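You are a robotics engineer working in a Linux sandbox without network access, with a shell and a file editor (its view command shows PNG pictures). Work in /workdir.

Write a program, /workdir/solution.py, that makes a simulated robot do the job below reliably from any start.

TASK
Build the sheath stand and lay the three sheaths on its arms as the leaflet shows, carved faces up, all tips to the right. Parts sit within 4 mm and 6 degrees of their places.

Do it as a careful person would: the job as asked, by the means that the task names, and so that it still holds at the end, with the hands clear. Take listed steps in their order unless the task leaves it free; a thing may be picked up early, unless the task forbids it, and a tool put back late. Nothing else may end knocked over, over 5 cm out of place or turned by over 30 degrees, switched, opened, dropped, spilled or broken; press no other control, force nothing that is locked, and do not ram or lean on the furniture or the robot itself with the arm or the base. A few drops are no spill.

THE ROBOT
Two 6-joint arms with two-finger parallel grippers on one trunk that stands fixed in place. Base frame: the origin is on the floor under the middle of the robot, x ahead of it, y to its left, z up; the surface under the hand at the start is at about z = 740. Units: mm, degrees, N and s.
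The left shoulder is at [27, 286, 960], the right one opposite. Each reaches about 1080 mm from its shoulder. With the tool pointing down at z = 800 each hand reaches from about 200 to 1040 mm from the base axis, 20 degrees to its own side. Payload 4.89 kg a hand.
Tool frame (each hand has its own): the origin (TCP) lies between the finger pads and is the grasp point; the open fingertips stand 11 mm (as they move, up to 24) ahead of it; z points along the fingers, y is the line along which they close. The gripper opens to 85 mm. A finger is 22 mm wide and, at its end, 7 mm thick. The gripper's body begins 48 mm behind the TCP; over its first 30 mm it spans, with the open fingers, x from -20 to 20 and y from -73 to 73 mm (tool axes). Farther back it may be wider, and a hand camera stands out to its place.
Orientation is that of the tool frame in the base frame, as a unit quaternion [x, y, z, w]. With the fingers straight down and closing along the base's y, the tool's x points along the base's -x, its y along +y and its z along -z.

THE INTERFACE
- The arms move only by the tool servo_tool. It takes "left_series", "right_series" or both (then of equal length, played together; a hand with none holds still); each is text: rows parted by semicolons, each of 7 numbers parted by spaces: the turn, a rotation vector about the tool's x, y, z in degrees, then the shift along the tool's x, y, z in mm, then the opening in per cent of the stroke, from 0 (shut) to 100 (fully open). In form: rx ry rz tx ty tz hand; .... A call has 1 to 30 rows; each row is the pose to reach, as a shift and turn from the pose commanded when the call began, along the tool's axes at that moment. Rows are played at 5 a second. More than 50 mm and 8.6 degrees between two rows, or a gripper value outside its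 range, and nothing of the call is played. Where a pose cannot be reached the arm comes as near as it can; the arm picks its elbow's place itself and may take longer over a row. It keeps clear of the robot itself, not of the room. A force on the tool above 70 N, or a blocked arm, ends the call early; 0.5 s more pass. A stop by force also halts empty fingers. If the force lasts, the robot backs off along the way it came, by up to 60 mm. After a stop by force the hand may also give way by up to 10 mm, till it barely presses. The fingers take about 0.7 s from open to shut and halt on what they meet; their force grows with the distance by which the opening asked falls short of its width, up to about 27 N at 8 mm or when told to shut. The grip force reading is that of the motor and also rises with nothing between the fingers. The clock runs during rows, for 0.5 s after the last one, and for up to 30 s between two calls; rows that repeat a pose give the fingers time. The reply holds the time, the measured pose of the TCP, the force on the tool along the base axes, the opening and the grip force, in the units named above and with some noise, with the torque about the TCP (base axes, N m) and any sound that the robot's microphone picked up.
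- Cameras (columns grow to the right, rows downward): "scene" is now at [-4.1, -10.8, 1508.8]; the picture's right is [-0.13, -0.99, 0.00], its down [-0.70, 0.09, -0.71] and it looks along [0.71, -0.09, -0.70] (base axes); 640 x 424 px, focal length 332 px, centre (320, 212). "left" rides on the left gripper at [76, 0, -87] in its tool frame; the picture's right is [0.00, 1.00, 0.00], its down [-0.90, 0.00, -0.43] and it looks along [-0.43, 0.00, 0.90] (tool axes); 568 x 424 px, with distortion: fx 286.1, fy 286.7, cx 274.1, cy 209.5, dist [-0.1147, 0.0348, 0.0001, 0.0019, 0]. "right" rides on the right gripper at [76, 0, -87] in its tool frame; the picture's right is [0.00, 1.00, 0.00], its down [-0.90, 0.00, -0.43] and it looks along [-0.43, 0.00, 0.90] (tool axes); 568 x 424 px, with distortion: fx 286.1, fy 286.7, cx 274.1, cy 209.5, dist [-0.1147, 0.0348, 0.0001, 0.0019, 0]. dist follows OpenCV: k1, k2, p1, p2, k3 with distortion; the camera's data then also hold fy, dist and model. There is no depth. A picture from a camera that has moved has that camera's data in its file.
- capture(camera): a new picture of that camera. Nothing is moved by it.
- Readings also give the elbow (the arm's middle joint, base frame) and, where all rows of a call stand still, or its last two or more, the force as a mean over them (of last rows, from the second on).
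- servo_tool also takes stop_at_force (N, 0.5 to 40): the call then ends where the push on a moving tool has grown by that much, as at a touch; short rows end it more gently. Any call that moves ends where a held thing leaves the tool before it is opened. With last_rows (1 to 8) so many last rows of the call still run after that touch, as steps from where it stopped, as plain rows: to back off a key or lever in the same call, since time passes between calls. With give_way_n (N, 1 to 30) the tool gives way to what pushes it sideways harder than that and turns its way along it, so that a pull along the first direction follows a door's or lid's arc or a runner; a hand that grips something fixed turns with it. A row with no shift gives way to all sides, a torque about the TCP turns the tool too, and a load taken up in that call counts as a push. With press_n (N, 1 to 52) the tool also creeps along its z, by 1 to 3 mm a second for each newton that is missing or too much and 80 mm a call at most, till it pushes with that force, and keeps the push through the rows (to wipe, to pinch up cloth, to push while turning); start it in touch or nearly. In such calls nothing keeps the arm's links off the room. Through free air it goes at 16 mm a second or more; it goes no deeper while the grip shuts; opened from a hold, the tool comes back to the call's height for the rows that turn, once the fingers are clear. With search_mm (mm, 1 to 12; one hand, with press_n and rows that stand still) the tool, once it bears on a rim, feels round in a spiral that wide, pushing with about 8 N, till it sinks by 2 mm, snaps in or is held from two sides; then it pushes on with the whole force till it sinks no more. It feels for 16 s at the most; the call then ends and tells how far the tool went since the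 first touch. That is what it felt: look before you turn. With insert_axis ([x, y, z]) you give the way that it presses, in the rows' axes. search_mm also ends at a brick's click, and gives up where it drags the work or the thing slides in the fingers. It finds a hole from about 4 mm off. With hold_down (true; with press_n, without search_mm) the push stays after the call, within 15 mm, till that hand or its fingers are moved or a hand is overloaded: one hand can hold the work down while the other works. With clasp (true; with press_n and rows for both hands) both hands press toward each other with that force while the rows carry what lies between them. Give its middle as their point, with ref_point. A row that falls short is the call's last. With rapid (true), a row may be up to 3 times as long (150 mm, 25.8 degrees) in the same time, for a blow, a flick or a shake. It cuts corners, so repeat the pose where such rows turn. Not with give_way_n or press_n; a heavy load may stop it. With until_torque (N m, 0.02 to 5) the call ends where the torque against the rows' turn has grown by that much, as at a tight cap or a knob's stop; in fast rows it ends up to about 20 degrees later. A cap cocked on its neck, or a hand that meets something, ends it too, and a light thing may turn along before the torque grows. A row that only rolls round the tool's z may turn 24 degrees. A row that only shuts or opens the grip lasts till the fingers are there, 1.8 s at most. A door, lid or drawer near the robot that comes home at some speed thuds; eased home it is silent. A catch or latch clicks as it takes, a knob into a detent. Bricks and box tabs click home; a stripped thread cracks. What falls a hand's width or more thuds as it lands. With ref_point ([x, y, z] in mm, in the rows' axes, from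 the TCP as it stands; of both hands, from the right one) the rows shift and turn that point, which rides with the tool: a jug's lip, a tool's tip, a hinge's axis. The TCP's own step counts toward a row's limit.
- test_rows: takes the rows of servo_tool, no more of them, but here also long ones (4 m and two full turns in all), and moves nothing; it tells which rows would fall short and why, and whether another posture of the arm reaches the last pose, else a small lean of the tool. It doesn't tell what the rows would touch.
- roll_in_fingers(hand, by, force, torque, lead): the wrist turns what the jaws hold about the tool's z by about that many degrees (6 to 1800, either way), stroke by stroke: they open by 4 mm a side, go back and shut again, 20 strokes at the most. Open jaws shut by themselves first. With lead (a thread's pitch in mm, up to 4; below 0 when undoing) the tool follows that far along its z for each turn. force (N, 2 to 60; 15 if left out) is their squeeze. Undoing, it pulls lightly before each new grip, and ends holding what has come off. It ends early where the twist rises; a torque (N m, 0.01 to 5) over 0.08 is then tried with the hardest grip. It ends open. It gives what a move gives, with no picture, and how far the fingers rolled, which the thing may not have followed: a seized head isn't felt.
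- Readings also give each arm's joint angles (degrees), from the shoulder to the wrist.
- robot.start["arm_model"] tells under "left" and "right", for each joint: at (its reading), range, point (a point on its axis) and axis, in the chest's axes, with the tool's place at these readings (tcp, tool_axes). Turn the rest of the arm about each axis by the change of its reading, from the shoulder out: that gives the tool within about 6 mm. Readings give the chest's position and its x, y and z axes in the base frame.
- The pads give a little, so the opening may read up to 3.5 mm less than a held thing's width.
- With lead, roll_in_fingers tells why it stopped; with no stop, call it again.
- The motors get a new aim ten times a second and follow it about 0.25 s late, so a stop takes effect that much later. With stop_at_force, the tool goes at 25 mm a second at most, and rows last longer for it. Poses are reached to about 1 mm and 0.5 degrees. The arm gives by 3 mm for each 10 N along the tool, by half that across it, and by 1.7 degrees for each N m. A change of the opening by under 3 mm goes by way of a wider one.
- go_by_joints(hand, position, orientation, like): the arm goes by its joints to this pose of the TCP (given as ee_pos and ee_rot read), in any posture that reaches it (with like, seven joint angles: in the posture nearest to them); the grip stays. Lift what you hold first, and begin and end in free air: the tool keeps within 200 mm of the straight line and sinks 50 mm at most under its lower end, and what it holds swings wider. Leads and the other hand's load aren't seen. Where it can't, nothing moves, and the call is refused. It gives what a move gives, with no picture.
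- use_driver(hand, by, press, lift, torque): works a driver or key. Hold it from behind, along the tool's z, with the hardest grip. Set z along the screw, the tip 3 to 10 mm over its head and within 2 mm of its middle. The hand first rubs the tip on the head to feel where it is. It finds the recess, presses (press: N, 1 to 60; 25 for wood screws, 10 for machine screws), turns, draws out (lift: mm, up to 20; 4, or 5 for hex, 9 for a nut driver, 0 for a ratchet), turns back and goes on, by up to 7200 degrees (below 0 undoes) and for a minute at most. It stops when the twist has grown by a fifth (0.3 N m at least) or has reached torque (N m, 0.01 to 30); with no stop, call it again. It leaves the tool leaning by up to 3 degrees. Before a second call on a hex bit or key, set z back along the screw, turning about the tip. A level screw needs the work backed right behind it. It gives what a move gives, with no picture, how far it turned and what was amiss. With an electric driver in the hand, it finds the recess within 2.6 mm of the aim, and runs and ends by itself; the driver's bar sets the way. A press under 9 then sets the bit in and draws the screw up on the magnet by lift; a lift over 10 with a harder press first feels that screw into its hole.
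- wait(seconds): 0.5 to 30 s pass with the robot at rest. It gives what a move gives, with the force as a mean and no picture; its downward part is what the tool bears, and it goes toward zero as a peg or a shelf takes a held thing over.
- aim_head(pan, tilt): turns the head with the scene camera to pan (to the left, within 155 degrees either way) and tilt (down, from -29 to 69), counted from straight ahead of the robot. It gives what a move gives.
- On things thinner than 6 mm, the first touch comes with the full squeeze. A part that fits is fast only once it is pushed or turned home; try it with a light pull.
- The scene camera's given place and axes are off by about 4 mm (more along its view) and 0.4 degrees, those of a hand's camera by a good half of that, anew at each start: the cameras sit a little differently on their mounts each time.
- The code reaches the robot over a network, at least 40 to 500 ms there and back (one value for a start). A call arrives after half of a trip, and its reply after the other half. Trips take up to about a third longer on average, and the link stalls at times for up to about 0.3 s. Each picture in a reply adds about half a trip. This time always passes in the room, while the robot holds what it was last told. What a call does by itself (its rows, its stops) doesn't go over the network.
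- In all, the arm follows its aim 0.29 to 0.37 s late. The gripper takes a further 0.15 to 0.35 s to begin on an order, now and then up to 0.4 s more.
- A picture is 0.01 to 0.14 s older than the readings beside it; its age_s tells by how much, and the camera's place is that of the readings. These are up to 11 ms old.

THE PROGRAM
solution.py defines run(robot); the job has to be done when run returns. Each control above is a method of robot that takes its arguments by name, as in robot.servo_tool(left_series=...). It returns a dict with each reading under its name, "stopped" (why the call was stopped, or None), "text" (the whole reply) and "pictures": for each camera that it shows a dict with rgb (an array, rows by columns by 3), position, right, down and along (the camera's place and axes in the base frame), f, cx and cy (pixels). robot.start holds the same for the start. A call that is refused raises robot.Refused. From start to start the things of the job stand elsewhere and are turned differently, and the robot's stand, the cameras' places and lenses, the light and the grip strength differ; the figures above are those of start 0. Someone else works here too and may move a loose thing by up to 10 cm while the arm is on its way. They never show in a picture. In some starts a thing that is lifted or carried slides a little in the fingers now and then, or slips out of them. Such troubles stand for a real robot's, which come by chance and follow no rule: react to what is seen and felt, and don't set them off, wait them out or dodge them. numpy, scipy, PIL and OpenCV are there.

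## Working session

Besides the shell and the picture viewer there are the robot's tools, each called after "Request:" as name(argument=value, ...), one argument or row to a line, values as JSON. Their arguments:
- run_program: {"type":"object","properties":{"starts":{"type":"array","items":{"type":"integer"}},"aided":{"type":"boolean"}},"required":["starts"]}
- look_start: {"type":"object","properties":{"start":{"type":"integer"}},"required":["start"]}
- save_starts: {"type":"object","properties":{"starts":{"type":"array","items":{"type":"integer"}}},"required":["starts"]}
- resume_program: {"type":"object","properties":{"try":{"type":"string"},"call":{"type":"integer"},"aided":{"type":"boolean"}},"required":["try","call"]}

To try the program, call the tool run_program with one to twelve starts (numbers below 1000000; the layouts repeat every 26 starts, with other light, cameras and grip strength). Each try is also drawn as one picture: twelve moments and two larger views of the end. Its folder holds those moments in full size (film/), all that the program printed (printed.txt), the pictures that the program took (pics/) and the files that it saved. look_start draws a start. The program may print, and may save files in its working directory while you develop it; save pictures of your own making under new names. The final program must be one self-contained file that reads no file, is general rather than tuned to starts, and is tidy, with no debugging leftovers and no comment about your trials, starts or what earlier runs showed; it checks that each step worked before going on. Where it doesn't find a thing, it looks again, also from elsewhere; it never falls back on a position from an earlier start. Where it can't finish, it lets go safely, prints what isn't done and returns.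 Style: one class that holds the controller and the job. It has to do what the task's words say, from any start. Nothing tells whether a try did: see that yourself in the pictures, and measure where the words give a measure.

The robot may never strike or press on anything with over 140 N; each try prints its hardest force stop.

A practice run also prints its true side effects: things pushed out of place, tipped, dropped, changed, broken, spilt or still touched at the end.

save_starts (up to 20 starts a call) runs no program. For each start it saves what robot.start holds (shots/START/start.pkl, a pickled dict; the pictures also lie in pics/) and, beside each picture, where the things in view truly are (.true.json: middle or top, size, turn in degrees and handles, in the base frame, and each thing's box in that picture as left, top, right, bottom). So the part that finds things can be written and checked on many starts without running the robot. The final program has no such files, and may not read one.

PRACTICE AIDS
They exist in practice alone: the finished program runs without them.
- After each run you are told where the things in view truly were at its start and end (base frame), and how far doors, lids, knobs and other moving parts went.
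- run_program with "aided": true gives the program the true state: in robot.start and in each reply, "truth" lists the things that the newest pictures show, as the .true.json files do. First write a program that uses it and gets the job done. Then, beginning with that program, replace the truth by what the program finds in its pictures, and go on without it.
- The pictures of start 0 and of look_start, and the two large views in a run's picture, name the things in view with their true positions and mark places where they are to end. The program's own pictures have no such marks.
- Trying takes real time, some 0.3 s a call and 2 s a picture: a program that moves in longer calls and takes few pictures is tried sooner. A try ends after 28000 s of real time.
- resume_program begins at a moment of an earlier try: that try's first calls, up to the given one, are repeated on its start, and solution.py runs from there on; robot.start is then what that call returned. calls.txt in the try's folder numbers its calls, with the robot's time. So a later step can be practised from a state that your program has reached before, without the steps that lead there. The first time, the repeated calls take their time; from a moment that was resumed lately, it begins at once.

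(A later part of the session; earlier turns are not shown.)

```bash
cd /workdir; cat dev/dbg.py dev/snap.py dev/dropper.py dev/ed.py dev/logs.py dev/load.py dev/sum.py dev/slips.py
```

```text
import pickle,time,traceback
def say(*a): print(*a,flush=True)
np.set_printoptions(precision=2,suppress=True,linewidth=250)
_fit=fit
LAST=Record(guesses=[])
def fit(guesses,*a,**k):
    r=_fit(guesses,*a,**k);LAST.guesses=guesses;return r
_refit=refit
def refit(*a):
    g=_refit(*a);LAST.best=g.score;return g
_ff=find_fallen
def find_fallen(model,views,screens,lump):
    r=_ff(model,views,screens,lump);b=sorted(r,key=lambda g:-g.score)[:1];say('   FALLEN lump',len(lump),lump.mean(0),[(round(g.score,2),g.T[:3,3],g.T[2,:3]) for g in b]);return r
_carved=carved
def carved(*a):
    r=_carved(*a);say('     carved',r);return r
def scores(): return ' '.join([f'{g.score:.2f}/{g.sight:.1f}' for g in LAST.guesses if g.sight>.3][:6])
class Tap:
    def __init__(s,robot): s.r=robot;s.start=robot.start;s.Refused=robot.Refused;s.n=0;s.last=None
    def __getattr__(s,name):
        def call(**k):
            s.n+=1;r=getattr(s.r,name)(**k)
            if name=='capture': s.last=r
            return r
        return call
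class Dbg(StandBuilder):
    def __init__(s,robot):
        s.truth=[];s.k=0;super().__init__(Tap(robot))
    def at(s): return f"[{s.reply['t']:.0f}s c{s.robot.n} v{s.k} cpu{time.process_time():.0f}]"
    def view(s,hand):
        v=super().view(hand);r=s.robot.last;s.truth=r.get('truth') or [];s.k+=1
        pickle.dump(dict(picture=r['pictures'][hand],hand=hand,truth=r.get('truth'),t=s.reply['t'],snap=snapshot(s),call=s.robot.n),open('log.pkl','ab'))
        return v
    def advance(s):
        pickle.dump(dict(call=s.robot.n,snap=snapshot(s),v=s.k),open('marks.pkl','ab'))
        try: super().advance()
        except (RuntimeError,s.robot.Refused) as e:
            say('!!!',s.at(),e,[f.name for f in traceback.extract_tb(e.__traceback__)][1:],scores());raise
        except Exception: say(traceback.format_exc());raise
    def recover(s):
        try: super().recover()
        except RuntimeError as e: say('!!! in recover',s.at(),e,[f.name for f in traceback.extract_tb(e.__traceback__)][1:]);raise
        except Exception: say(traceback.format_exc());raise
    def look_for(s,part):
        say('   LOOK FOR',part.name,part.last,s.at());super().look_for(part)
        say('   FOUND',s.at(),None if part.T is None else (part.T[:3,3],part.T[2,:3]),scores())
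        if part.T is not None: s.tell(part)
    def drag(s,part):
        say('   NUDGE',part.name,part.T[:3,3],s.at());super().drag(part);say('   NUDGED',part.T is None,part.last)
    def survey(s):
        super().survey();say('survey',s.at(),'missing',[p.name for p in s.missing()],'mounts',*[np.r_[M[:3,3],turn_of(M)] for M in s.mounts.values()],'leaflet',s.room[0][:,3])
    def mount(s,step):
        say('MOUNT',step.name,step.seat[:3,3],s.at());super().mount(step)
    def set_down(s,part,goals):
        say('SET DOWN',part.name,s.at());super().set_down(part,goals)
        if part.T is not None: say('   down at',part.T[:3,3],turn_of(part.T),scores());s.tell(part)
    def slide_base(s,plan):
        say('SLIDE',plan.move,plan.hand,s.at());super().slide_base(plan)
        if s.base.T is not None: say('   slid to',s.base.T[:3,3],turn_of(s.base.T),'wanted',plan.poses[-1][:3,3],turn_of(plan.poses[-1]),scores());s.tell(s.base)
    def rock_in(s,part,step,aim):
        super().rock_in(part,step,aim);D=inverse(s.frame_of(step)@step.seat)@part.T;say('     rocked',D[:3,3],s.reply['stopped'] and 'STOP')
    def close_on(s,hand,part,place,grip,width):
        say('  close',hand,part.name,s.at(),'grip',grip[:3,3],grip[:3,2],grip[:3,1],scores());s.tell(part)
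        super().close_on(hand,part,place,grip,width);say('     width',s.width[hand],'want',round(width,1),'F',s.reply[hand+'_contact_force'])
    def push(s,hand,shift,force,mm=1.5):
        a=s.tool[hand];r=super().push(hand,shift,force,mm)
        if r or np.linalg.norm(shift)<26: say('     push',round(np.linalg.norm(shift),1),'went',round(apart(a,s.tool[hand])[0],1),'STOP' if r else '','F',s.reply[hand+'_contact_force'])
        return r
    def check_hold(s,part,views):
        a=part.held;r=super().check_hold(part,views);say('     hold',r,f'{LAST.best:.2f}','moved',(inverse(a)@part.held)[:3,3],turn_of(inverse(a)@part.held));return r
    def align(s,part,step):
        super().align(part,step);D=inverse(s.frame_of(step)@step.seat)@part.T
        say('   align',s.at(),scores(),'part',D[:3,3],turn_of(D));s.tell(part)
    def inspect(s,steps,views):
        super().inspect(steps,views);say('   inspect',s.at(),scores())
        for st in steps:
            p=s.sitter(st)
            if p: say('     ',p.name,p.sits,getattr(p,'miss',np.zeros(0)).ravel(),turn_of(inverse(s.base.T@p.seat)@p.T));s.tell(p,True)
    def lose(s,part):
        say('   LOST',part.name,s.at(),scores());super().lose(part)
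    def tell(s,part,seat=False):
        near=[t for t in s.truth if part.name.split()[0] in t['name'].split() and np.linalg.norm(part.T[:3,3]-t['centre'])<25]
        for t in sorted(near,key=lambda t:np.linalg.norm(part.T[:3,3]-t['centre']))[:1]:
            extra=[]
            for b in s.truth:
                if seat and b['name']=='stand base': extra=['true off seat',carry(inverse(pose(b['centre'],EZ*b['yaw'])),np.array(t['centre'],float))-part.seat[:3,3],'dyaw',t['yaw']-b['yaw']]
            say('        truth-mine',t['centre']-part.T[:3,3],'tilt',t['tilt'],*extra)
def records(path):
    L=[]
    with open(path,'rb') as h:
        while True:
            try: L.append(pickle.load(h))
            except EOFError: return L
def restore(robot,run,call):
    import glob
    d=sorted(glob.glob(f'/workdir/runs/{run}*'))[-1]
    m=[m for m in records(d+'/marks.pkl') if m['call']==call][-1];e=records(d+'/log.pkl')[0]
    if 'left_ee_pos' not in robot.start: robot.start=robot.wait(seconds=.5)
    b=apply_snapshot(Dbg(robot),m['snap']);b.read(robot.start);b.robot.n=call
    b.lens=make_view(e['picture'],e['hand'],np.eye(4),None,b.tool,b.arm('left'))
    return b
def run(robot): Dbg(robot).run()
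def snapshot(b):
    import copy
    d={k:v for k,v in vars(b).items() if k in ('mounts','mount_weights','table_hue','room','zone','site','reserved','ready','reviewed','opening','tool','width','setbacks')}
    d['parts']=[{k:(([i for i,s in enumerate(STEPS) if s is v] or [None])[0] if k=='step' else v) for k,v in vars(p).items() if k!='model'} for p in b.parts]
    return copy.deepcopy(d)
def apply_snapshot(b,d):
    import copy
    d=copy.deepcopy(d)
    for p,e in zip(b.parts,d.pop('parts')):
        vars(p).update(e);p.step=None if e['step'] is None else STEPS[e['step']]
    vars(b).update(d)
    return b
class Dropper(Dbg):
    """Practice only: opens the fingers on the way, to exercise the recovery."""
    def __init__(s,robot):
        super().__init__(robot);s.rng=np.random.default_rng(int(abs(robot.start['left_ee_pos'][0]*1000+robot.start['right_ee_pos'][1]*77)));s.fuse=None;s.drops=0
    def pick(s,*a):
        s.fuse=None;part=super().pick(*a)
        if s.rng.random()<.3 and s.drops<5: s.fuse=s.reply['t']+s.rng.uniform(1.5,9)
        return part
    def insert(s,*a):
        s.fuse=None;super().insert(*a)
    def servo(s,hand,poses,**o):
        held=[p for p in s.parts if p.hand]
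        if s.fuse and held and not o and len(poses)>1 and s.reply['t']+.2*len(poses)>s.fuse:
            part=held[0];k=max(int((s.fuse-s.reply['t'])/.2),1);s.fuse=None
            super().servo(hand,poses[:k]);s.drops+=1;h=part.hand
            say('DROP',part.name,s.at(),'at',part.T[:3,3],'in base frame',carry(inverse(s.base.T),part.T[:3,3]),'up',part.T[2,:3])
            s.lose(part);s.set_opening(h,part.width+25);s.set_opening(h,s.opening[h])
            raise RuntimeError('let go for practice')
        return super().servo(hand,poses,**o)
def run(robot): Dropper(robot).run()
def sub(p,*pairs):
    p='/workdir/'+p;s=open(p).read()
    for a,b in pairs:
        assert s.count(a)==1,(a,s.count(a))
        s=s.replace(a,b)
    open(p,'w').write(s)
def swap(path,a,b,new):
    s=open('/workdir/'+path).read();i=s.index(a);j=s.index(b,i);open('/workdir/'+path,'w').write(s[:i]+new+s[j:])
C='src/40_class.py'
exec(open('/workdir/dev/load.py').read());exec(open('/workdir/dev/snap.py').read())
def load(run,name='log'):
    f=sorted(glob.glob(f'/workdir/runs/{run}*/{name}.pkl'))[-1];L=[]
    with open(f,'rb') as h:
        while True:
            try: x=pickle.load(h)
            except EOFError: break
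            L+=x if isinstance(x,list) else [x]
    return L
def V(e,mount=None):
    s=e['snap'];h=e['hand']
    return make_view(e['picture'],h,s['mounts'][h] if mount is None else mount,s['table_hue'][h],s['tool'],np.concatenate([limbs(k,s['tool'][k][None],s['width'][k])[0] for k in HANDS]))
class Fake:
    def __init__(s,snap):
        s.start={}
        for h in HANDS: s.start.update({h+'_ee_pos':snap['tool'][h][:3,3],h+'_ee_rot':Rotation.from_matrix(snap['tool'][h][:3,:3]).as_quat(),h+'_grip_width':snap['width'][h],h+'_contact_force':[0,0,0]})
def state(e): return apply_snapshot(StandBuilder(Fake(e['snap'])),e['snap'])
def draw(v,items,scale=2,gain=1.2,crop=None):
    im=cv2.resize(np.clip(v.rgb[:,:,::-1]*gain,0,255).astype('u1'),None,fx=scale,fy=scale,interpolation=cv2.INTER_CUBIC)
    for model,T,screens in items:
        i=edges_seen(model,T,v.T[:3,3],np.concatenate([screens,v.body]))[0]
        if not len(i): continue
        for p in (project(v,carry(inverse(v.T)@T,model.points[i]))+.5)*scale-.5:
            if np.abs(p).max()<9999: cv2.circle(im,(int(round(p[0])),int(round(p[1]))),0 if scale<2 else 1,(0,255,0),-1)
    return im
def show(b,v,**k): return draw(v,[(p.model,p.T,b.things(p)) for p in b.parts if p.T is not None],**k)
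def sheet(ims,n,name='a'):
    ims=list(ims)
    while len(ims)%n: ims.append(ims[0]*0)
    cv2.imwrite(f'/workdir/v/{name}.png',np.vstack([np.hstack(ims[i:i+n]) for i in range(0,len(ims),n)]))
def lines(v,segs,at,half=55,scale=9,gain=1.1):
    im=cv2.resize(np.clip((v.rgb[:,:,::-1]/255.)**.6*255*gain,0,255).astype('u1'),None,fx=scale,fy=scale,interpolation=cv2.INTER_CUBIC)
    for T,a,b in segs:
        Q=carry(inverse(v.T)@T,np.linspace(a,b,8))
        if Q[:,2].min()<10: continue
        P=(project(v,Q)+.5)*scale-.5
        cv2.polylines(im,[np.round(P*8).astype(np.int32)],False,(0,255,0),1,cv2.LINE_AA,3)
    c=np.clip(project(v,carry(inverse(v.T),at)),half,np.array([568,424])-half).astype(int)
    return im[(c[1]-half)*scale:(c[1]+half)*scale,(c[0]-half)*scale:(c[0]+half)*scale]
def segs_of(v,model,T,screens):
    i=edges_seen(model,T,v.T[:3,3],np.concatenate([screens,v.body]))[0]
    return [(T,model.points[k]-model.along[k]*.6,model.points[k]+model.along[k]*.6) for k in i]
import os;os.environ['OPENBLAS_NUM_THREADS']='1'
import glob,pickle,json,sys,time
for f in sorted(glob.glob('/workdir/src/*.py')): exec(compile(open(f).read(),f,'exec'))
np.set_printoptions(precision=2,suppress=True,linewidth=200)
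"""python3 dev/sum.py RUN : troubles and true end errors of each start of a run"""
import sys,glob,re
for d in sorted(glob.glob(f'/workdir/runs/{sys.argv[1]}_*'),key=lambda d:int(d.split('start')[1])):
    t=open(d+'/printed.txt').read();L=t.splitlines()
    tries=[len(re.findall(r'push [12]\d\.\d went \d\.\d STOP',s)) for s in t.split('MOUNT ')[1:] if s.split()[0] in('arm','upright','finial')]
    print('==',d.split('/')[-1],L[-1][:80],'| retries',''.join(str(k) if k<10 else f'({k})' for k in tries),'rocks',t.count('rocked'))
    for l in L:
        if re.match(r'(!!!|   LOST|   FOUND|   FALLEN|   NUDGE|DROP|Traceback|\w*Error)',l) or re.match(r' +hold False| +carved (False|None)',l) or re.match(r'      [a-z ]+ False',l): print('    ',l[:int(sys.argv[2]) if len(sys.argv)>2 else 170])
        m=re.match(r' +hold True (\S+) moved \[(.*?)\] \[(.*?)\]',l)
        if m and (max(abs(float(x)) for x in m[2].split())>4 or max(abs(float(x)) for x in m[3].split())>5): print('    ',l.strip())
import sys,glob,re
import numpy as np
tot={}
for d in sorted(sum([glob.glob(f'/workdir/runs/{r}_*') for r in sys.argv[1:]],[])):
    out=[];name=None
    for l in open(d+'/printed.txt'):
        m=re.match(r'  close (\w+) ([a-z ]+) \[(\d+)s',l)
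        if m: name=m[2].split()[-1];t0=int(m[3]);out.append(name[0]);first=True;tot.setdefault(name,[0,0,0])[0]+=1
        m=re.match(r' +hold True (\S+) moved \[(.*?)\] \[(.*?)\]',l)
        if m:
            v=np.array(m[2].split(),float);w=np.array(m[3].split(),float)
            if np.linalg.norm(v)>3.5 or np.linalg.norm(w[:2] if name=='finial' else w)>5: out.append(f'<{np.linalg.norm(v):.0f}mm{np.linalg.norm(w):.0f}d>');tot[name][1]+=1
        m=re.match(r'!!! \[(\d+)s.*slipped.*\[(.*?)\]',l)
        if m: out.append(f'!SLIP{int(m[1])-t0}{"L" if "pick" in m[2] else "T"}!');tot[name][2]+=1
        if l.startswith('DROP'): out.append('x')
    print(d.split('/')[-1],''.join(out))
print(tot)
```

```bash
cd /workdir; cat dev/mock.py dev/runmock.py dev/plan.py; ls dev runs | head -150; df -h . | tail -1
```

```text
"""Kinematic stand-in for the robot, with perception replaced by the true state."""
def layout(n,rng):
    T={}
    for f in glob.glob(f'/workdir/shots/{n%26}/pics/*.true.json'):
        for t in json.load(open(f))['things']: T[(t['name'],tuple(t['centre']))]=t
    out=[]
    for t in T.values():
        name=t['name'].replace('stand ','').replace('finished ','').replace('brass ','')
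        if name not in KIT: continue
        if name=='upright': P=lying(KIT[name],EX*rng.choice([-1,1]),t['centre'],90-t['yaw'])
        else: P=pose(t['centre'],EZ*t['yaw']);P[2,3]=TABLE-KIT[name].corners[:,2].min()
        out.append([name,P])
    if n>=100:
        done=[]
        for e in sorted(out,key=lambda e:-KIT[e[0]].half.prod()):
            for k in range(3000):
                far=(35 if e[0] in('base','upright') or 'sheath' in e[0] else 60)*(1+k/300)
                spin=rng.uniform(-180,180) if e[0] in('rail','finial') or rng.random()<(.5 if e[0]=='base' else .2) and e[0]!='upright' else rng.uniform(-15,15)+180*(e[0]!='base')*rng.integers(2)
                P=shifted(e[1],rng.uniform(-far,far,3)*(1,1,0));P[:3,:3]=pose(turn=EZ*spin)[:3,:3]@P[:3,:3]
                B=placed(P,KIT[e[0]].boxes);C=corners_of(B).reshape(-1,3)
                if C[:,0].min()>585 and C[:,0].max()<1120 and -660<C[:,1].min() and C[:,1].max()<660 and (not done or gaps(B[None],np.concatenate(done))[0]>14): break
            e[1]=P;done.append(B)
    base=[P for nm,P in out if nm=='base'][0].copy();base[1,3]=np.clip(base[1,3]*.5+rng.uniform(-30,30)*(n>=100),-70,70)
    C=corners_of(np.concatenate([placed(P,KIT[nm].boxes) for nm,P in out])).reshape(-1,3);base[1,3]=np.clip(base[1,3],C[:,1].max()-640,C[:,1].min()+640)
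    B=np.concatenate([placed(P,KIT[nm].boxes) for nm,P in out]);C=corners_of(B).reshape(-1,3)
    near=C[np.abs(C[:,1]-base[1,3])<225]
    return out,pose((max(near[:,0].max()+18,1040,C[:,0].min()+440),base[1,3],TABLE))
class MockRobot:
    class Refused(Exception): pass
    def __init__(s,n):
        d=pickle.load(open(f'/workdir/shots/{n%26}/start.pkl','rb'));s.pic=d['pictures']['left']
        s.T={h:pose(d[h+'_ee_pos'],Rotation.from_quat(d[h+'_ee_rot']).as_matrix()) for h in HANDS};s.w=dict.fromkeys(HANDS,85.);s.t=0;s.calls=0;s.pics=0
        s.start=s.reply();s.ctl=None;s.trace=[]
    def reply(s):
        r=dict(t=round(s.t,1),stopped=None,text='')
        for h in HANDS: r.update({h+'_ee_pos':s.T[h][:3,3].copy(),h+'_ee_rot':Rotation.from_matrix(s.T[h][:3,:3]).as_quat(),h+'_grip_width':s.w[h],h+'_contact_force':[0,0,0],h+'_wrist_torque':[0,0,0]})
        return r
    def wait(s,seconds): s.t+=seconds;return s.reply()
    def servo_tool(s,**kw):
        s.calls+=1
        for h in HANDS:
            if h+'_series' not in kw: continue
            rows=np.array([r.split() for r in kw[h+'_series'].split(';')],float);assert len(rows)<=30
            P=[s.T[h]]+[s.T[h]@pose(r[3:6],r[:3]) for r in rows]
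            for a,b in zip(P,P[1:]):
                far,turn=apart(a,b);assert far<=50 and turn<=8.6,(far,turn)
                assert leeway(joints(h,b))>-1,joints(h,b)
            s.T[h]=P[-1];w=rows[-1,6]*.85
            if w==0 and s.w[h]>0 and s.ctl.load_of(h) is None: s.w[h]=s.closing
            elif w>0: s.w[h]=w
        s.t+=len(rows)*.2+.8
        return s.reply()
def mocked(cls):
    class M(cls):
        def __init__(s,robot,n):
            super().__init__(robot);robot.ctl=s;s.n=n;s.notes=[];s.rng=np.random.default_rng(n);s.slid=0;s.fails=[]
            c=robot.pic;s.lens=Record(rgb=c['rgb'],fx=c['f'],fy=c['fy'],cx=c['cx'],cy=c['cy'],dist=c['dist'])
        def view(s,hand): s.robot.pics+=1;return None
        global carved
        def carved(*a): return None
        def observe(s,views): pass
        global best_lying
        def best_lying(guess,view): return guess.T
        def check_hold(s,part,views):
            if s.n>=100 and s.rng.random()<.06 and s.slid<4 and part.T[2,3]>770 and gaps(placed(part.T,part.model.boxes)[None],s.things(part))[0]>2:
                k=min(1,part.model.half.max()/40);s.slid+=1
                part.held=pose((s.rng.uniform(-12,12)*k,0,s.rng.uniform(-2,5)*k),EY*s.rng.uniform(-18,18))@part.held;part.T=s.tool[part.hand]@part.held;s.notes.append('~')
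            return 1
        def align(s,part,step): s.robot.pics+=2;s.check_hold(part,None)
        def vantages(s,hand,target,parts,*a):
            t=super().vantages(hand,target,[],*a);return t[s.rng.permutation(min(len(t),40))]
        def travel(s,hand,goal,beyond=()):
            part=s.load_of(hand)
            if part and s.n>=100 and s.rng.random()<.03:
                at=between(s.tool[hand],goal,s.rng.random())[:3,3];part.hand=None
                for k in range(999):
                    up=part.model.rests[s.rng.integers(len(part.model.rests))];P=lying(part.model,up,at+s.rng.normal(0,30+k/3,3),s.rng.uniform(0,360))
                    if gaps(placed(P,part.model.boxes)[None],s.things(part))[0]>6 and P[0,3]>s.zone[0][0]+20: break
                part.T=P;s.notes.append(f'[DROP {P[0,3]:.0f},{P[1,3]:.0f} up{up.astype(int)}]');raise RuntimeError('slip')
            super().travel(hand,goal,beyond)
        def shed(s,part):
            super().shed(part);s.notes.append('[SHED]');part.T=lying(part.model,part.model.rests[0],part.last,0)
        def drag(s,part):
            a=part.T;super().drag(part)
            if part.T is None: part.T=pose(part.last,a[:3,:3])
            s.notes.append(f'[NUDGE {a[:2,3].round()}>{part.T[:2,3].round()}]')
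        def advance(s):
            snap=snapshot(s)
            try: super().advance()
            except RuntimeError as e:
                if str(e)!='slip': s.notes.append(f'\n   !!{e} {[f.name for f in traceback.extract_tb(e.__traceback__)][2:]}\n   ');s.fails.append(snap)
                raise
            except Exception: s.notes.append(traceback.format_exc());raise
        def inspect(s,steps,views):
            for st in steps: p=s.sitter(st);p.sits=True;p.T=s.base.T@p.seat
        def close_on(s,hand,part,place,grip,width):
            s.notes.append(('>' if part.hand else ' '+part.name[:3]+':')+hand[0]+(f"{inverse(grip)[:3,:3].T[:,2]@[0,0,0]+(grip@[0,0,12,1])[0]:.0f}" if 'sheath' in part.name else ''))
            s.robot.closing=width-1;return super().close_on(hand,part,place,grip,width)
        def set_down(s,part,goals):
            super().set_down(part,goals);s.notes.append(f'(down {part.T[0,3]:.0f},{part.T[1,3]:.0f}'+(f',{turn_of(part.T)[2]:.0f})' if part is s.base else ')'))
        def slide_base(s,plan):
            super().slide_base(plan);s.notes.append(f'(slid {s.base.T[0,3]:.0f},{s.base.T[1,3]:.0f},{turn_of(s.base.T)[2]:.0f} by {plan.move[2]:.0f} tilt {np.degrees(np.arccos(-plan.grip[2,2])):.0f})')
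        def take_vantage(s,*a):
            r=super().take_vantage(*a)
            if not r: s.notes.append('[NOVIEW]')
            return r
        def survey(s):
            s.overview()
            L,leaflet=layout(s.n,np.random.default_rng(s.n))
            for name,P in L: [p for p in s.parts if p.name==name and p.T is None][0].T=P
            s.room = np.array([box((-8, 8), (-218, 218), (0, 305), leaflet @ pose(turn=EY * 27))])
            s.furnish(leaflet)
    return M
exec(open('/workdir/dev/load.py').read());exec(open('/workdir/dev/mock.py').read());exec(open('/workdir/dev/snap.py').read())
import traceback,io,contextlib
for n in map(int,sys.argv[1:]):
    r=MockRobot(n);b=mocked(StandBuilder)(r,n);t=time.process_time()
    try:
        with contextlib.redirect_stdout(io.StringIO()): b.run()
    except Exception: traceback.print_exc()
    if b.fails: pickle.dump(b.fails,open(f'/tmp/fail{n}.pkl','wb'))
    print(f'== {n}:','FAILED' if b.undone() else 'ok',f'sim {r.t:.0f} cpu {time.process_time()-t:.0f}',''.join(b.notes)[:1500],flush=True)
def topview(b,extra=(),name='a'):
    im=np.full((760,1500,3),255,'u1')
    def dr(B,col):
        for C in corners_of(np.array(B)):
            P=np.stack([750-C[:,1],1230-C[:,0]],1);cv2.polylines(im,[cv2.convexHull(P.astype(np.int32))],True,col,1)
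    dr(b.room,(0,0,0))
    if len(b.reserved): dr(b.reserved,(200,200,200))
    for p in b.parts:
        if p.T is not None: dr(placed(p.T,p.model.boxes),(0,0,200) if p.hand else (160,80,0))
    for h in HANDS: dr(b.arm(h),(0,160,0))
    for B in extra: dr(B,(200,0,200))
    cv2.imwrite(f'/workdir/v/{name}.png',im);return im
def failed(n,k=0):
    r=MockRobot(n);b=mocked(StandBuilder)(r,n);apply_snapshot(b,pickle.load(open(f'/tmp/fail{n}.pkl','rb'))[k]);r.T=dict(b.tool);r.w=dict(b.width);b.n=0;return b
dev:
col.py
dbg.py
det.py
dims.py
dropmock.py
dropper.py
e1.py
e2.py
e3.py
e4.py
ed.py
fitdims.py
kin.py
kit0.py
lib0.py
load.py
logs.py
m1.py
meas.py
mock.py
plan.py
runmock.py
sheet.py
slips.py
snap.py
src_old
sum.py
t.py
x1.py

runs:
003_start1
004_start2
005_start2
006_start23
007_start0
007_start1
007_start10
007_start12
007_start25
007_start6
008_start2
009_start2
010_start2
011_start2
012_start2
013_start2
014_start2
015_start2
016_start0
016_start22
016_start6
016_start9
017_start27
017_start29
017_start31
017_start33
017_start34
017_start36
017_start37
017_start38
017_start42
017_start46
017_start47
017_start51
018_start52
018_start53
018_start54
018_start55
018_start56
018_start57
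018_start58
018_start59
019_start53
020_start27
020_start36
020_start53
020_start56
021_start27
021_start53
021_start56
022_start25
022_start6
/dev/vda        252G  7.4G   74G  10% /
```

```bash
cd /workdir; python3 dev/slips.py 015 016 017 018 019 020 021 022; grep -h -A3 "slipped" runs/01[5-9]*/printed.txt runs/02*/printed.txt | grep -E "slipped|LOOK|FOUND" | cut -c1-200 | head -50; cat dev/x1.py | head -40
```

```text
015_start2 abuuurraaaaaafffssssss
016_start0 abuuurraaaaaaffffsssssss
016_start22 buuurrrraaaaaaffssssss
016_start6 asbabuuurraaaaaaffss
016_start9 aaafbuuuraaaaaaffsssss!SLIP10L!sss
017_start27 abuuurraaaaaafffssssss
017_start29 f<2mm8d>buuurraaaaaaaffssssss
017_start31 uuuuuuuuuuuu<5mm1d>uuuuuuuuuuuuuuu!SLIP9L!uuuuuuuuuuuuuuuuuuuuuuuuuuuuuuuuuuuuuuu
017_start33 buuuraaaaaaff<6mm8d>ssssss
017_start34 a<13mm9d>a<4mm3d>bu!SLIP13T!uuuraaaaaa!SLIP8L!affsss<4mm1d>sss
017_start36 abuuuraaaaaaffssssss
017_start37 buuuraaaaaaff!SLIP15T!
017_start38 
017_start42 aa<5mm3d>aa<18mm26d>f<20mm24d>buuur<1mm5d>a<11mm1d>aaaa<4mm2d>affs<5mm2d>sssss
017_start46 a!SLIP13T!buuu<4mm3d>raaaaaa<15mm5d>a<6mm1d>a<19mm2d>a<3mm6d>aaaa<3mm6d>aa<2mm7d>a<13mm6d>a<13mm1d>aa<11mm8d>aaaa<2mm5d>a<4mm1d>a
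017_start47 asbuuuraaaaaaffssssss
017_start51 f<4mm0d>uuuraaaaaaffssssss
018_start52 a<24mm4d>buuurxrx
018_start53 abuuurraaaaaxa<22mm1d>af!SLIP14T!f!SLIP16T!
018_start54 ux
018_start55 buuur<4mm0d>aaaaaa<5mm5d>a<3mm5d>aafx
018_start56 fxu<9mm0d>uurraaaaaxaaaaf!SLIP16T!fx
018_start57 uxuuuxuuxuurraaxaxaaaaaaaaaffssssss
018_start58 a<4mm3d>sbxbabxbuu<6mm2d>urraaaxaaxaxaaaaaaaff!SLIP17T!
018_start59 bux
019_start53 f
020_start27 
020_start36 
020_start53 
020_start56 
021_start27 
021_start53 
021_start56 
022_start25 
022_start6 
{'arm': [182, 22, 2], 'base': [23, 0, 0], 'upright': [137, 4, 2], 'rail': [34, 2, 0], 'finial': [47, 4, 5], 'sheath': [86, 2, 1]}
!!! [1015s c465 v128 cpu266] the pale sheath slipped out of the right hand ['advance', 'mount', 'mount', 'fetch', 'pick', 'glide', 'follow', 'servo'] 0.72/1.0
Trouble: the pale sheath slipped out of the right hand
!!! [691s c375 v89 cpu147] the upright slipped out of the left hand ['advance', 'mount', 'mount', 'put_aside', 'set_down', 'set_down', 'fetch', 'pick', 'glide', 'follow', 'servo'] 0.86/0.9 0.88/0.6 0.
Trouble: the upright slipped out of the left hand
!!! [179s c66 v18 cpu89] the upright slipped out of the left hand ['advance', 'mount', 'mount', 'travel', 'follow', 'servo'] 0.88/0.7 0.89/0.6 0.93/0.8 0.80/0.5
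Trouble: the upright slipped out of the left hand
!!! [625s c290 v86 cpu147] the arm slipped out of the right hand ['advance', 'mount', 'mount', 'fetch', 'pick', 'glide', 'follow', 'servo'] 0.64/1.0 0.69/0.6
Trouble: the arm slipped out of the right hand
!!! [525s c264 v85 cpu149] the finial slipped out of the left hand ['advance', 'mount', 'mount', 'travel', 'follow', 'servo'] 0.69/1.0
Trouble: the finial slipped out of the left hand
!!! [77s c24 v9 cpu61] the arm slipped out of the left hand ['advance', 'prepare_site', 'put_aside', 'set_down', 'set_down', 'travel', 'follow', 'servo'] 0.79/0.4 0.68/0.7 0.83/0.5 0.80/1.0 0.82/1.0
Trouble: the arm slipped out of the left hand
!!! [652s c315 v92 cpu149] the finial slipped out of the fingers ['advance', 'mount', 'mount', 'travel', 'follow', 'servo', 'servo'] 0.73/1.0 0.73/1.0 0.73/1.0 0.73/1.0 0.73/1.0 0.73/1.0
Trouble: the finial slipped out of the fingers
   LOOK FOR finial [972.06 180.75 976.33] [659s c318 v92 cpu149]
   FOUND [676s c327 v96 cpu163] (array([1018.09,  220.23,  750.54]), array([-0.98,  0.17,  0.11])) 0.67/1.0
!!! [717s c335 v97 cpu164] the finial slipped out of the fingers ['advance', 'mount', 'mount', 'travel', 'follow', 'servo', 'servo'] 0.62/1.0 0.62/1.0 0.62/1.0 0.62/1.0 0.62/1.0 0.62/1.0
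Trouble: the finial slipped out of the fingers
!!! [746s c346 v94 cpu178] the finial slipped out of the fingers ['advance', 'mount', 'mount', 'travel', 'follow', 'servo', 'servo'] 0.68/1.0 0.68/1.0 0.68/1.0 0.67/1.0 0.68/1.0 0.67/1.0
Trouble: the finial slipped out of the fingers
   LOOK FOR finial [ 779.69 -105.56 1060.22] [752s c349 v94 cpu178]
   FOUND [768s c358 v98 cpu196] (array([712.87, -67.73, 751.  ]), array([1., 0., 0.])) 0.71/1.0
!!! [1238s c564 v150 cpu291] the finial slipped out of the fingers ['advance', 'mount', 'mount', 'travel', 'follow', 'servo', 'servo'] 0.62/1.0 0.62/1.0 0.62/1.0 0.62/1.0 0.62/1.0 0.62/1.0
Trouble: the finial slipped out of the fingers
   LOOK FOR finial [ 946.36  -30.77 1025.44] [1245s c567 v150 cpu291]
   FOUND [1263s c575 v153 cpu300] None 0.16/1.0 0.17/1.0 0.18/1.0 0.17/1.0 0.21/0.8 0.16/0.9
5 !! the finial slipped out of the fingers 11.4 ['[ 0. 16.]/0', '[ 1. 16.]/0', '[ 0. 16.]/0'] stopped in row 7 (left hand): the held thing left the tool; the commanded pose is now the measured one
_say=say
def say(*a): pass
class X(Dbg):
    def servo(s,hand,poses,**o):
        a=s.tool[hand];r=super().servo(hand,poses,**o)
        if 'press_n' in o: _say('   drag',hand,'tilt',round(np.degrees(np.arccos(-a[2,2]))),'went',(s.tool[hand]-a)[:3,3],'F',s.reply[hand+'_contact_force'],r)
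        return r
def run(robot):
    b=X(robot);b.survey();b.site=b.base.T
    for name in ('rail','dark sheath','arm','upright','finial'):
        try:
            part=max([p for p in b.parts if p.name==name],key=lambda p:p.T[0,3]);a=part.T;t=time.process_time()
            b.drag(part)
            if part.T is None: want=part.last;b.look_around();_say(name,'from',a[:3,3],'wanted',want-a[:3,3],'moved',part.T[:3,3]-a[:3,3],'turn',round(apart(a,part.T)[1]),'cpu',round(time.process_time()-t))
            else: _say(name,'no drag')
        except RuntimeError as e: _say(name,'!!',e);b.recover()
```

```bash
cd /workdir; for d in runs/020* runs/021*; do echo $d; cut -c1-330 $d/printed.txt | head -24; done; grep -B4 "finial slipped" runs/01[78]*/printed.txt | grep -E "close|width|MOUNT" | cut -c1-220
```

```text
runs/020_start27
0 left tilt 10 w 21.9 gf 32.9 [ 1. 13.]/0 [ 0. 13.]/0 [ 0. 13.]/0 [-0. 13.]/0
1 left tilt 10 w 21.3 gf 32.5 [ 1. 13.]/0 [ 1. 14.]/0 [ 1. 13.]/0 [ 1. 13.]/0
2 left tilt 10 w 21.9 gf 32.7 [ 0. 13.]/0 [-0. 14.]/0 [ 1. 13.]/0 [ 0. 13.]/0
3 left tilt 10 w 21.6 gf 32.9 [ 1. 14.]/0 [ 1. 14.]/0 [ 0. 13.]/0 [ 0. 13.]/0
4 left tilt 10 w 21.6 gf 32.8 [ 0. 13.]/0 [ 0. 13.]/0 [ 1. 13.]/0 [ 1. 13.]/0
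5 left tilt 10 w 21.3 gf 32.7 [ 0. 12.]/0 [-0. 13.]/0 [ 0. 12.]/0 [-0. 13.]/1
6 left tilt 10 w 21.1 gf 32.9 [-1. 14.]/0 [-0. 14.]/0 [-1. 14.]/0 [-1. 15.]/0
7 !! no free way for the left arm 2.9 ['[ 0. 12.]/0'] t: 298.0 left_ee_pos: [809.6, 298.4, 809.3] left_ee_rot: [0.066, 0.998, -0.001, -0.003] left_contact_force: [0.0, 0.1, -0.7] left_wrist_torque: [0.03, 0.03, -0.05] left_grip_width: 21.2 left_gripper_force: 32.8 left_joint angles: [-1.0, 46.9, 0.0, 73.5, 120.2,
8 !! no free way for the left arm 0.0 ['[-0. 11.]/0'] t: 298.9 left_ee_pos: [809.6, 298.4, 809.4] left_ee_rot: [0.066, 0.998, -0.001, -0.002] left_contact_force: [-0.2, -0.5, -0.9] left_mean force: [0.13, -0.11, -0.6] left_wrist_torque: [0.0, 0.01, -0.02] left_grip_width: 21.2 left_gripper_force: 32.8 left_joint 
runs/020_start36
0 !! no free way for the left arm 3.2 ['[-0. 12.]/0'] t: 71.2 left_ee_pos: [632.2, 536.7, 811.3] left_ee_rot: [-0.03, 0.996, -0.002, -0.084] left_contact_force: [-0.8, -0.6, -1.0] left_wrist_torque: [0.01, -0.01, 0.0] left_grip_width: 21.3 left_gripper_force: 42.0 left_joint angles: [-23.4, 30.7, 0.0, 100.8, 122.
1 !! no free way for the left arm 0.0 ['[ 0. 12.]/0'] t: 72.2 left_ee_pos: [632.2, 536.7, 811.3] left_ee_rot: [-0.03, 0.996, -0.002, -0.084] left_contact_force: [-0.3, 0.3, -1.0] left_mean force: [-0.15, 0.03, -0.62] left_wrist_torque: [0.02, -0.01, -0.02] left_grip_width: 21.3 left_gripper_force: 41.8 left_joint
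2 !! no free way for the left arm 0.0 ['[ 0. 12.]/0'] t: 74.0 left_ee_pos: [632.2, 536.7, 811.3] left_ee_rot: [-0.03, 0.996, -0.002, -0.084] left_contact_force: [-0.1, -0.1, -1.1] left_mean force: [-0.02, 0.25, -0.99] left_wrist_torque: [-0.04, -0.01, -0.02] left_grip_width: 21.3 left_gripper_force: 41.7 left_joi
3 !! no free way for the left arm 0.0 ['[ 0. 12.]/0'] t: 75.8 left_ee_pos: [632.2, 536.7, 811.3] left_ee_rot: [-0.03, 0.996, -0.002, -0.084] left_contact_force: [-0.8, -0.7, -0.9] left_mean force: [-0.1, -0.25, -0.53] left_wrist_torque: [0.03, 0.02, 0.04] left_grip_width: 21.3 left_gripper_force: 41.7 left_joint 
4 !! no free way for the left arm 0.0 ['[ 0. 12.]/0'] t: 77.9 left_ee_pos: [632.2, 536.7, 811.3] left_ee_rot: [-0.03, 0.996, -0.002, -0.084] left_contact_force: [0.3, -0.1, -0.7] left_mean force: [-0.05, -0.1, -0.6] left_wrist_torque: [-0.02, -0.04, -0.03] left_grip_width: 21.3 left_gripper_force: 41.7 left_joint
5 !! no free way for the left arm 0.0 ['[ 0. 12.]/0'] t: 79.9 left_ee_pos: [632.2, 536.7, 811.3] left_ee_rot: [-0.03, 0.996, -0.002, -0.084] left_contact_force: [-0.7, 0.2, -0.7] left_mean force: [0.24, 0.01, -0.85] left_wrist_torque: [-0.05, -0.01, 0.04] left_grip_width: 21.3 left_gripper_force: 42.1 left_joint 
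6 !! no free way for the left arm 0.0 ['[ 0. 12.]/0'] t: 81.8 left_ee_pos: [632.2, 536.7, 811.3] left_ee_rot: [-0.03, 0.996, -0.002, -0.084] left_contact_force: [-0.1, 0.0, -0.5] left_mean force: [-0.43, 0.0, -0.59] left_wrist_torque: [0.02, -0.03, 0.03] left_grip_width: 21.3 left_gripper_force: 41.7 left_joint a
7 !! no free way for the left arm 0.0 ['[ 0. 12.]/0'] t: 83.7 left_ee_pos: [632.2, 536.7, 811.3] left_ee_rot: [-0.03, 0.996, -0.002, -0.084] left_contact_force: [-0.5, -0.4, -0.9] left_mean force: [-0.09, 0.04, -0.72] left_wrist_torque: [0.02, 0.0, -0.02] left_grip_width: 21.3 left_gripper_force: 41.5 left_joint 
8 !! no free way for the left arm 0.0 ['[ 0. 12.]/0'] t: 85.6 left_ee_pos: [632.2, 536.7, 811.3] left_ee_rot: [-0.03, 0.996, -0.002, -0.084] left_contact_force: [-0.4, 0.5, -1.5] left_mean force: [-0.26, -0.14, -0.85] left_wrist_torque: [0.01, 0.03, 0.01] left_grip_width: 21.3 left_gripper_force: 41.9 left_joint 
runs/020_start53
0 left tilt 20 w 21.2 gf 19.6 [ 1. 14.]/0 [ 1. 14.]/0 [ 1. 14.]/0 [ 1. 13.]/0
1 !! no free way for the left arm 2.9 ['[-1. 12.]/0'] t: 105.9 left_ee_pos: [811.1, 300.0, 811.9] left_ee_rot: [-0.024, 1.0, -0.001, 0.0] left_contact_force: [0.4, 0.4, -0.8] left_wrist_torque: [0.0, -0.01, 0.0] left_grip_width: 21.6 left_gripper_force: 19.6 left_joint angles: [-1.1, 46.8, 0.0, 73.4, 120.2, 89.9,
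2 !! no free way for the left arm 0.0 ['[-1. 12.]/0'] t: 106.8 left_ee_pos: [811.1, 300.2, 812.1] left_ee_rot: [-0.024, 1.0, -0.001, 0.0] left_contact_force: [-0.4, -0.8, -0.5] left_mean force: [0.23, -0.22, -0.62] left_wrist_torque: [-0.03, 0.01, 0.01] left_grip_width: 21.6 left_gripper_force: 19.3 left_joint an
3 !! no free way for the left arm 0.0 ['[-1. 12.]/0'] t: 108.7 left_ee_pos: [811.1, 300.2, 812.1] left_ee_rot: [-0.024, 1.0, -0.001, 0.0] left_contact_force: [0.4, -0.2, -0.8] left_mean force: [0.2, 0.15, -0.72] left_wrist_torque: [0.02, -0.01, 0.0] left_grip_width: 21.6 left_gripper_force: 19.9 left_joint angles
4 !! no free way for the left arm 0.0 ['[-1. 12.]/0'] t: 110.4 left_ee_pos: [811.1, 300.2, 812.1] left_ee_rot: [-0.024, 1.0, -0.001, 0.0] left_contact_force: [0.3, -0.4, -1.0] left_mean force: [0.19, 0.04, -0.7] left_wrist_torque: [-0.01, 0.0, 0.01] left_grip_width: 21.6 left_gripper_force: 20.2 left_joint angles
5 !! no free way for the left arm 0.0 ['[-1. 12.]/0'] t: 112.2 left_ee_pos: [811.1, 300.2, 812.1] left_ee_rot: [-0.024, 1.0, -0.001, 0.0] left_contact_force: [-0.5, 0.5, -1.0] left_mean force: [-0.11, 0.23, -0.74] left_wrist_torque: [0.0, 0.02, 0.01] left_grip_width: 21.6 left_gripper_force: 19.5 left_joint angle
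6 !! no free way for the left arm 0.0 ['[-1. 12.]/0'] t: 114.0 left_ee_pos: [811.1, 300.2, 812.1] left_ee_rot: [-0.024, 1.0, -0.001, 0.0] left_contact_force: [-0.5, 0.2, -0.5] left_mean force: [-0.03, -0.09, -0.51] left_wrist_torque: [-0.03, -0.02, 0.0] left_grip_width: 21.6 left_gripper_force: 19.7 left_joint an
7 !! no free way for the left arm 0.0 ['[-1. 12.]/0'] t: 115.7 left_ee_pos: [811.1, 300.2, 812.1] left_ee_rot: [-0.024, 1.0, -0.001, 0.0] left_contact_force: [-0.3, 0.5, -0.5] left_mean force: [-0.05, 0.07, -0.57] left_wrist_torque: [-0.01, -0.02, -0.01] left_grip_width: 21.6 left_gripper_force: 19.3 left_joint a
8 !! no free way for the left arm 0.0 ['[-1. 12.]/0'] t: 117.5 left_ee_pos: [811.1, 300.2, 812.1] left_ee_rot: [-0.024, 1.0, -0.001, 0.0] left_contact_force: [-0.4, 0.4, -0.6] left_mean force: [-0.01, -0.09, -0.68] left_wrist_torque: [0.01, -0.02, 0.0] left_grip_width: 21.6 left_gripper_force: 20.3 left_joint ang
runs/020_start56
0 !! no free way for the right arm 6.4 ['[-0. 16.]/0', '[ 0. 16.]/0'] t: 75.6 left_ee_pos: [560.5, 382.9, 1081.1] left_ee_rot: [-0.002, 0.999, 0.0, 0.043] left_contact_force: [-0.6, 0.1, -0.2] left_wrist_torque: [0.01, -0.01, 0.01] left_grip_width: 85.3 left_gripper_force: 0.0 left_joint angles: [-11.8, -3.1, 0.0, 103.5, 105.2, 
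1 !! no free way for the right arm 2.1 ['[ 0. 17.]/0', '[ 1. 16.]/0'] t: 78.7 left_ee_pos: [560.6, 382.7, 1081.4] left_ee_rot: [0.002, 0.999, 0.0, 0.042] left_contact_force: [-0.9, 0.3, -0.3] left_wrist_torque: [-0.02, 0.01, 0.01] left_grip_width: 85.3 left_gripper_force: 0.0 left_joint angles: [-11.7, -3.0, 0.0, 103.3, 105.0, 8
2 !! no free way for the right arm 2.1 ['[ 1. 16.]/0', '[ 0. 16.]/0'] t: 82.2 left_ee_pos: [560.6, 382.7, 1081.3] left_ee_rot: [0.002, 0.999, 0.0, 0.042] left_contact_force: [0.4, -0.5, 0.3] left_wrist_torque: [0.02, 0.02, -0.01] left_grip_width: 85.3 left_gripper_force: 0.2 left_joint angles: [-11.7, -3.0, 0.0, 103.3, 105.0, 89
3 !! no free way for the right arm 2.0 ['[ 1. 16.]/0', '[ 1. 16.]/0'] t: 85.6 left_ee_pos: [560.6, 382.7, 1081.4] left_ee_rot: [0.002, 0.999, 0.0, 0.042] left_contact_force: [0.7, 0.4, 0.0] left_wrist_torque: [-0.03, 0.0, 0.02] left_grip_width: 85.3 left_gripper_force: 0.1 left_joint angles: [-11.7, -3.0, 0.0, 103.3, 105.0, 89.0
4 !! no free way for the right arm 2.0 ['[ 1. 16.]/0', '[ 1. 16.]/0'] t: 89.0 left_ee_pos: [560.6, 382.7, 1081.3] left_ee_rot: [0.002, 0.999, 0.0, 0.042] left_contact_force: [-0.1, 0.1, -0.6] left_wrist_torque: [0.04, -0.02, 0.01] left_grip_width: 85.3 left_gripper_force: 0.0 left_joint angles: [-11.7, -3.0, 0.0, 103.3, 105.0, 8
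5 !! no free way for the right arm 1.9 ['[ 1. 16.]/0', '[ 1. 16.]/0'] t: 92.3 left_ee_pos: [560.6, 382.7, 1081.4] left_ee_rot: [0.002, 0.999, 0.0, 0.042] left_contact_force: [0.0, -0.1, -0.2] left_wrist_torque: [0.0, 0.0, 0.0] left_grip_width: 85.3 left_gripper_force: 0.0 left_joint angles: [-11.7, -3.0, 0.0, 103.3, 105.0, 89.0,
6 !! no free way for the right arm 2.1 ['[ 1. 16.]/0', '[ 1. 16.]/0'] t: 95.7 left_ee_pos: [560.6, 382.7, 1081.3] left_ee_rot: [0.002, 0.999, 0.0, 0.042] left_contact_force: [0.4, 0.1, -0.3] left_wrist_torque: [-0.01, 0.01, 0.0] left_grip_width: 85.3 left_gripper_force: 0.1 left_joint angles: [-11.7, -3.0, 0.0, 103.3, 105.0, 89.
7 !! no free way for the right arm 2.1 ['[ 1. 16.]/0', '[ 1. 16.]/0'] t: 99.1 left_ee_pos: [560.6, 382.7, 1081.4] left_ee_rot: [0.002, 0.999, 0.0, 0.042] left_contact_force: [0.3, 0.9, 0.0] left_wrist_torque: [-0.04, 0.01, -0.03] left_grip_width: 85.3 left_gripper_force: 0.2 left_joint angles: [-11.7, -3.0, 0.0, 103.3, 105.0, 89
8 !! no free way for the right arm 2.1 ['[ 1. 16.]/0', '[ 1. 16.]/0'] t: 102.5 left_ee_pos: [560.6, 382.7, 1081.3] left_ee_rot: [0.002, 0.999, 0.0, 0.042] left_contact_force: [0.0, -0.2, 0.6] left_wrist_torque: [0.0, 0.03, -0.04] left_grip_width: 85.3 left_gripper_force: 0.1 left_joint angles: [-11.7, -3.0, 0.0, 103.3, 105.0, 89
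runs/021_start27
0 left tilt 40 gf 32.9 [ 1. 16.]/0 [ 2. 16.]/0 [ 1. 15.]/0
1 left tilt 40 gf 32.6 [-1. 16.]/0 [-1. 16.]/0 [-1. 15.]/0
2 left tilt 40 gf 33.3 [-1. 17.]/0 [-0. 17.]/0 [-1. 17.]/0
3 left tilt 40 gf 32.9 [ 0. 17.]/0 [ 0. 17.]/0 [ 0. 16.]/1
4 left tilt 40 gf 32.7 [-1. 18.]/0 [-1. 18.]/0 [-0. 18.]/0
5 left tilt 40 gf 32.7 [-0. 18.]/0 [-1. 18.]/0 [-1. 18.]/0
6 left tilt 40 gf 32.9 [-0. 17.]/0 [-0. 16.]/1 [-0. 17.]/0
7 left tilt 40 gf 33.0 [ 0. 17.]/0 [-1. 17.]/0 [-0. 18.]/0
runs/021_start53
0 left tilt 40 gf 19.5 [ 4. 14.]/0 [ 3. 15.]/0 [ 3. 15.]/1
1 left tilt 40 gf 19.7 [-0. 17.]/0 [-1. 17.]/0 [-0. 18.]/3
2 left tilt 40 gf 20.5 [-0. 16.]/0 [ 0. 17.]/0 [-1. 17.]/0
3 left tilt 40 gf 19.9 [ 1. 18.]/3 [ 2. 18.]/5 [ 2. 19.]/5
4 left tilt 40 gf 19.9 [-0. 16.]/0 [-0. 17.]/3 [-1. 17.]/3
5 left tilt 40 gf 19.7 [ 0. 16.]/0 [ 1. 16.]/0 [ 0. 16.]/0
5 !! the finial slipped out of the fingers 11.4 ['[ 0. 16.]/0', '[ 1. 16.]/0', '[ 0. 16.]/0'] stopped in row 7 (left hand): the held thing left the tool; the commanded pose is now the measured one
6 left tilt 50 gf 19.4 [-0. 24.]/90 [ 0. 24.]/90 [-0. 23.]/90
7 left tilt 40 gf 19.6 [ 0. 16.]/0 [ 0. 16.]/0 [ 0. 16.]/0
runs/021_start56
Traceback (most recent call last):
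  File "solution.py", line 2054, in run
    part,index=b.fetch([part],spots,LIFT);h=part.hand;t0=b.reply['t'];out=[]
               ~~~~~~~^^^^^^^^^^^^^^^^^^^
  File "solution.py", line 1521, in fetch
    part = next((part for part in parts if part.hand), None) or self.pick(parts, goals, way)
                                                                ~~~~~~~~~^^^^^^^^^^^^^^^^^^^
  File "solution.py", line 1470, in pick
    part, hand, grip, width = self.choose_grip(parts, goals, way)
                              ~~~~~~~~~~~~~~~~^^^^^^^^^^^^^^^^^^^
  File "solution.py", line 1412, in choose_grip
    raise RuntimeError(f"the {parts[0].name} could not be taken up where it lay")
RuntimeError: the finial could not be taken up where it lay

During handling of the above exception, another exception occurred:

Traceback (most recent call last):
  File "solution.py", line 2067, in run
    _say(n,'!!',e,round(b.reply['t']-t0,1),out,b.reply['stopped']);b.recover()
                                     ^^
runs/017_start37/printed.txt-  close left finial [510s c258 v85 cpu148] grip [ 3.89  6.74 13.48] [-0.25 -0.43 -0.87] [ 0.87 -0.5   0.  ] 0.69/1.0
runs/017_start37/printed.txt-     width 21.1 want 22 F [-0.6, 0.5, 0.1]
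runs/018_start53/printed.txt-  close left finial [638s c308 v92 cpu148] grip [ -0.   -10.59  12.63] [ 0.    0.64 -0.77] [-1.  0.  0.] 0.73/1.0 0.73/1.0 0.73/1.0 0.73/1.0 0.73/1.0 0.73/1.0
runs/018_start53/printed.txt-     width 21.8 want 22 F [-0.8, -0.4, 0.2]
runs/018_start53/printed.txt-  close left finial [701s c330 v97 cpu164] grip [  6.55 -11.35  11.  ] [-0.38  0.66 -0.64] [0.87 0.5  0.  ] 0.62/1.0 0.62/1.0 0.62/1.0 0.62/1.0 0.62/1.0 0.62/1.0
runs/018_start53/printed.txt-     width 21.4 want 22 F [0.3, 0.5, 0.2]
runs/018_start56/printed.txt-  close right finial [730s c339 v94 cpu178] grip [-6.74 -3.89 13.48] [ 0.43  0.25 -0.87] [-0.5   0.87  0.  ] 0.68/1.0 0.68/1.0 0.68/1.0 0.67/1.0 0.68/1.0 0.67/1.0
runs/018_start56/printed.txt-     width 21.5 want 22 F [0.0, 2.0, 0.3]
runs/018_start58/printed.txt-  close left finial [1221s c556 v150 cpu291] grip [ 6.55 11.35 11.  ] [-0.38 -0.66 -0.64] [-0.87  0.5   0.  ] 0.62/1.0 0.62/1.0 0.62/1.0 0.62/1.0 0.62/1.0 0.62/1.0
runs/018_start58/printed.txt-     width 21.3 want 22 F [0.3, 0.3, 0.6]
```

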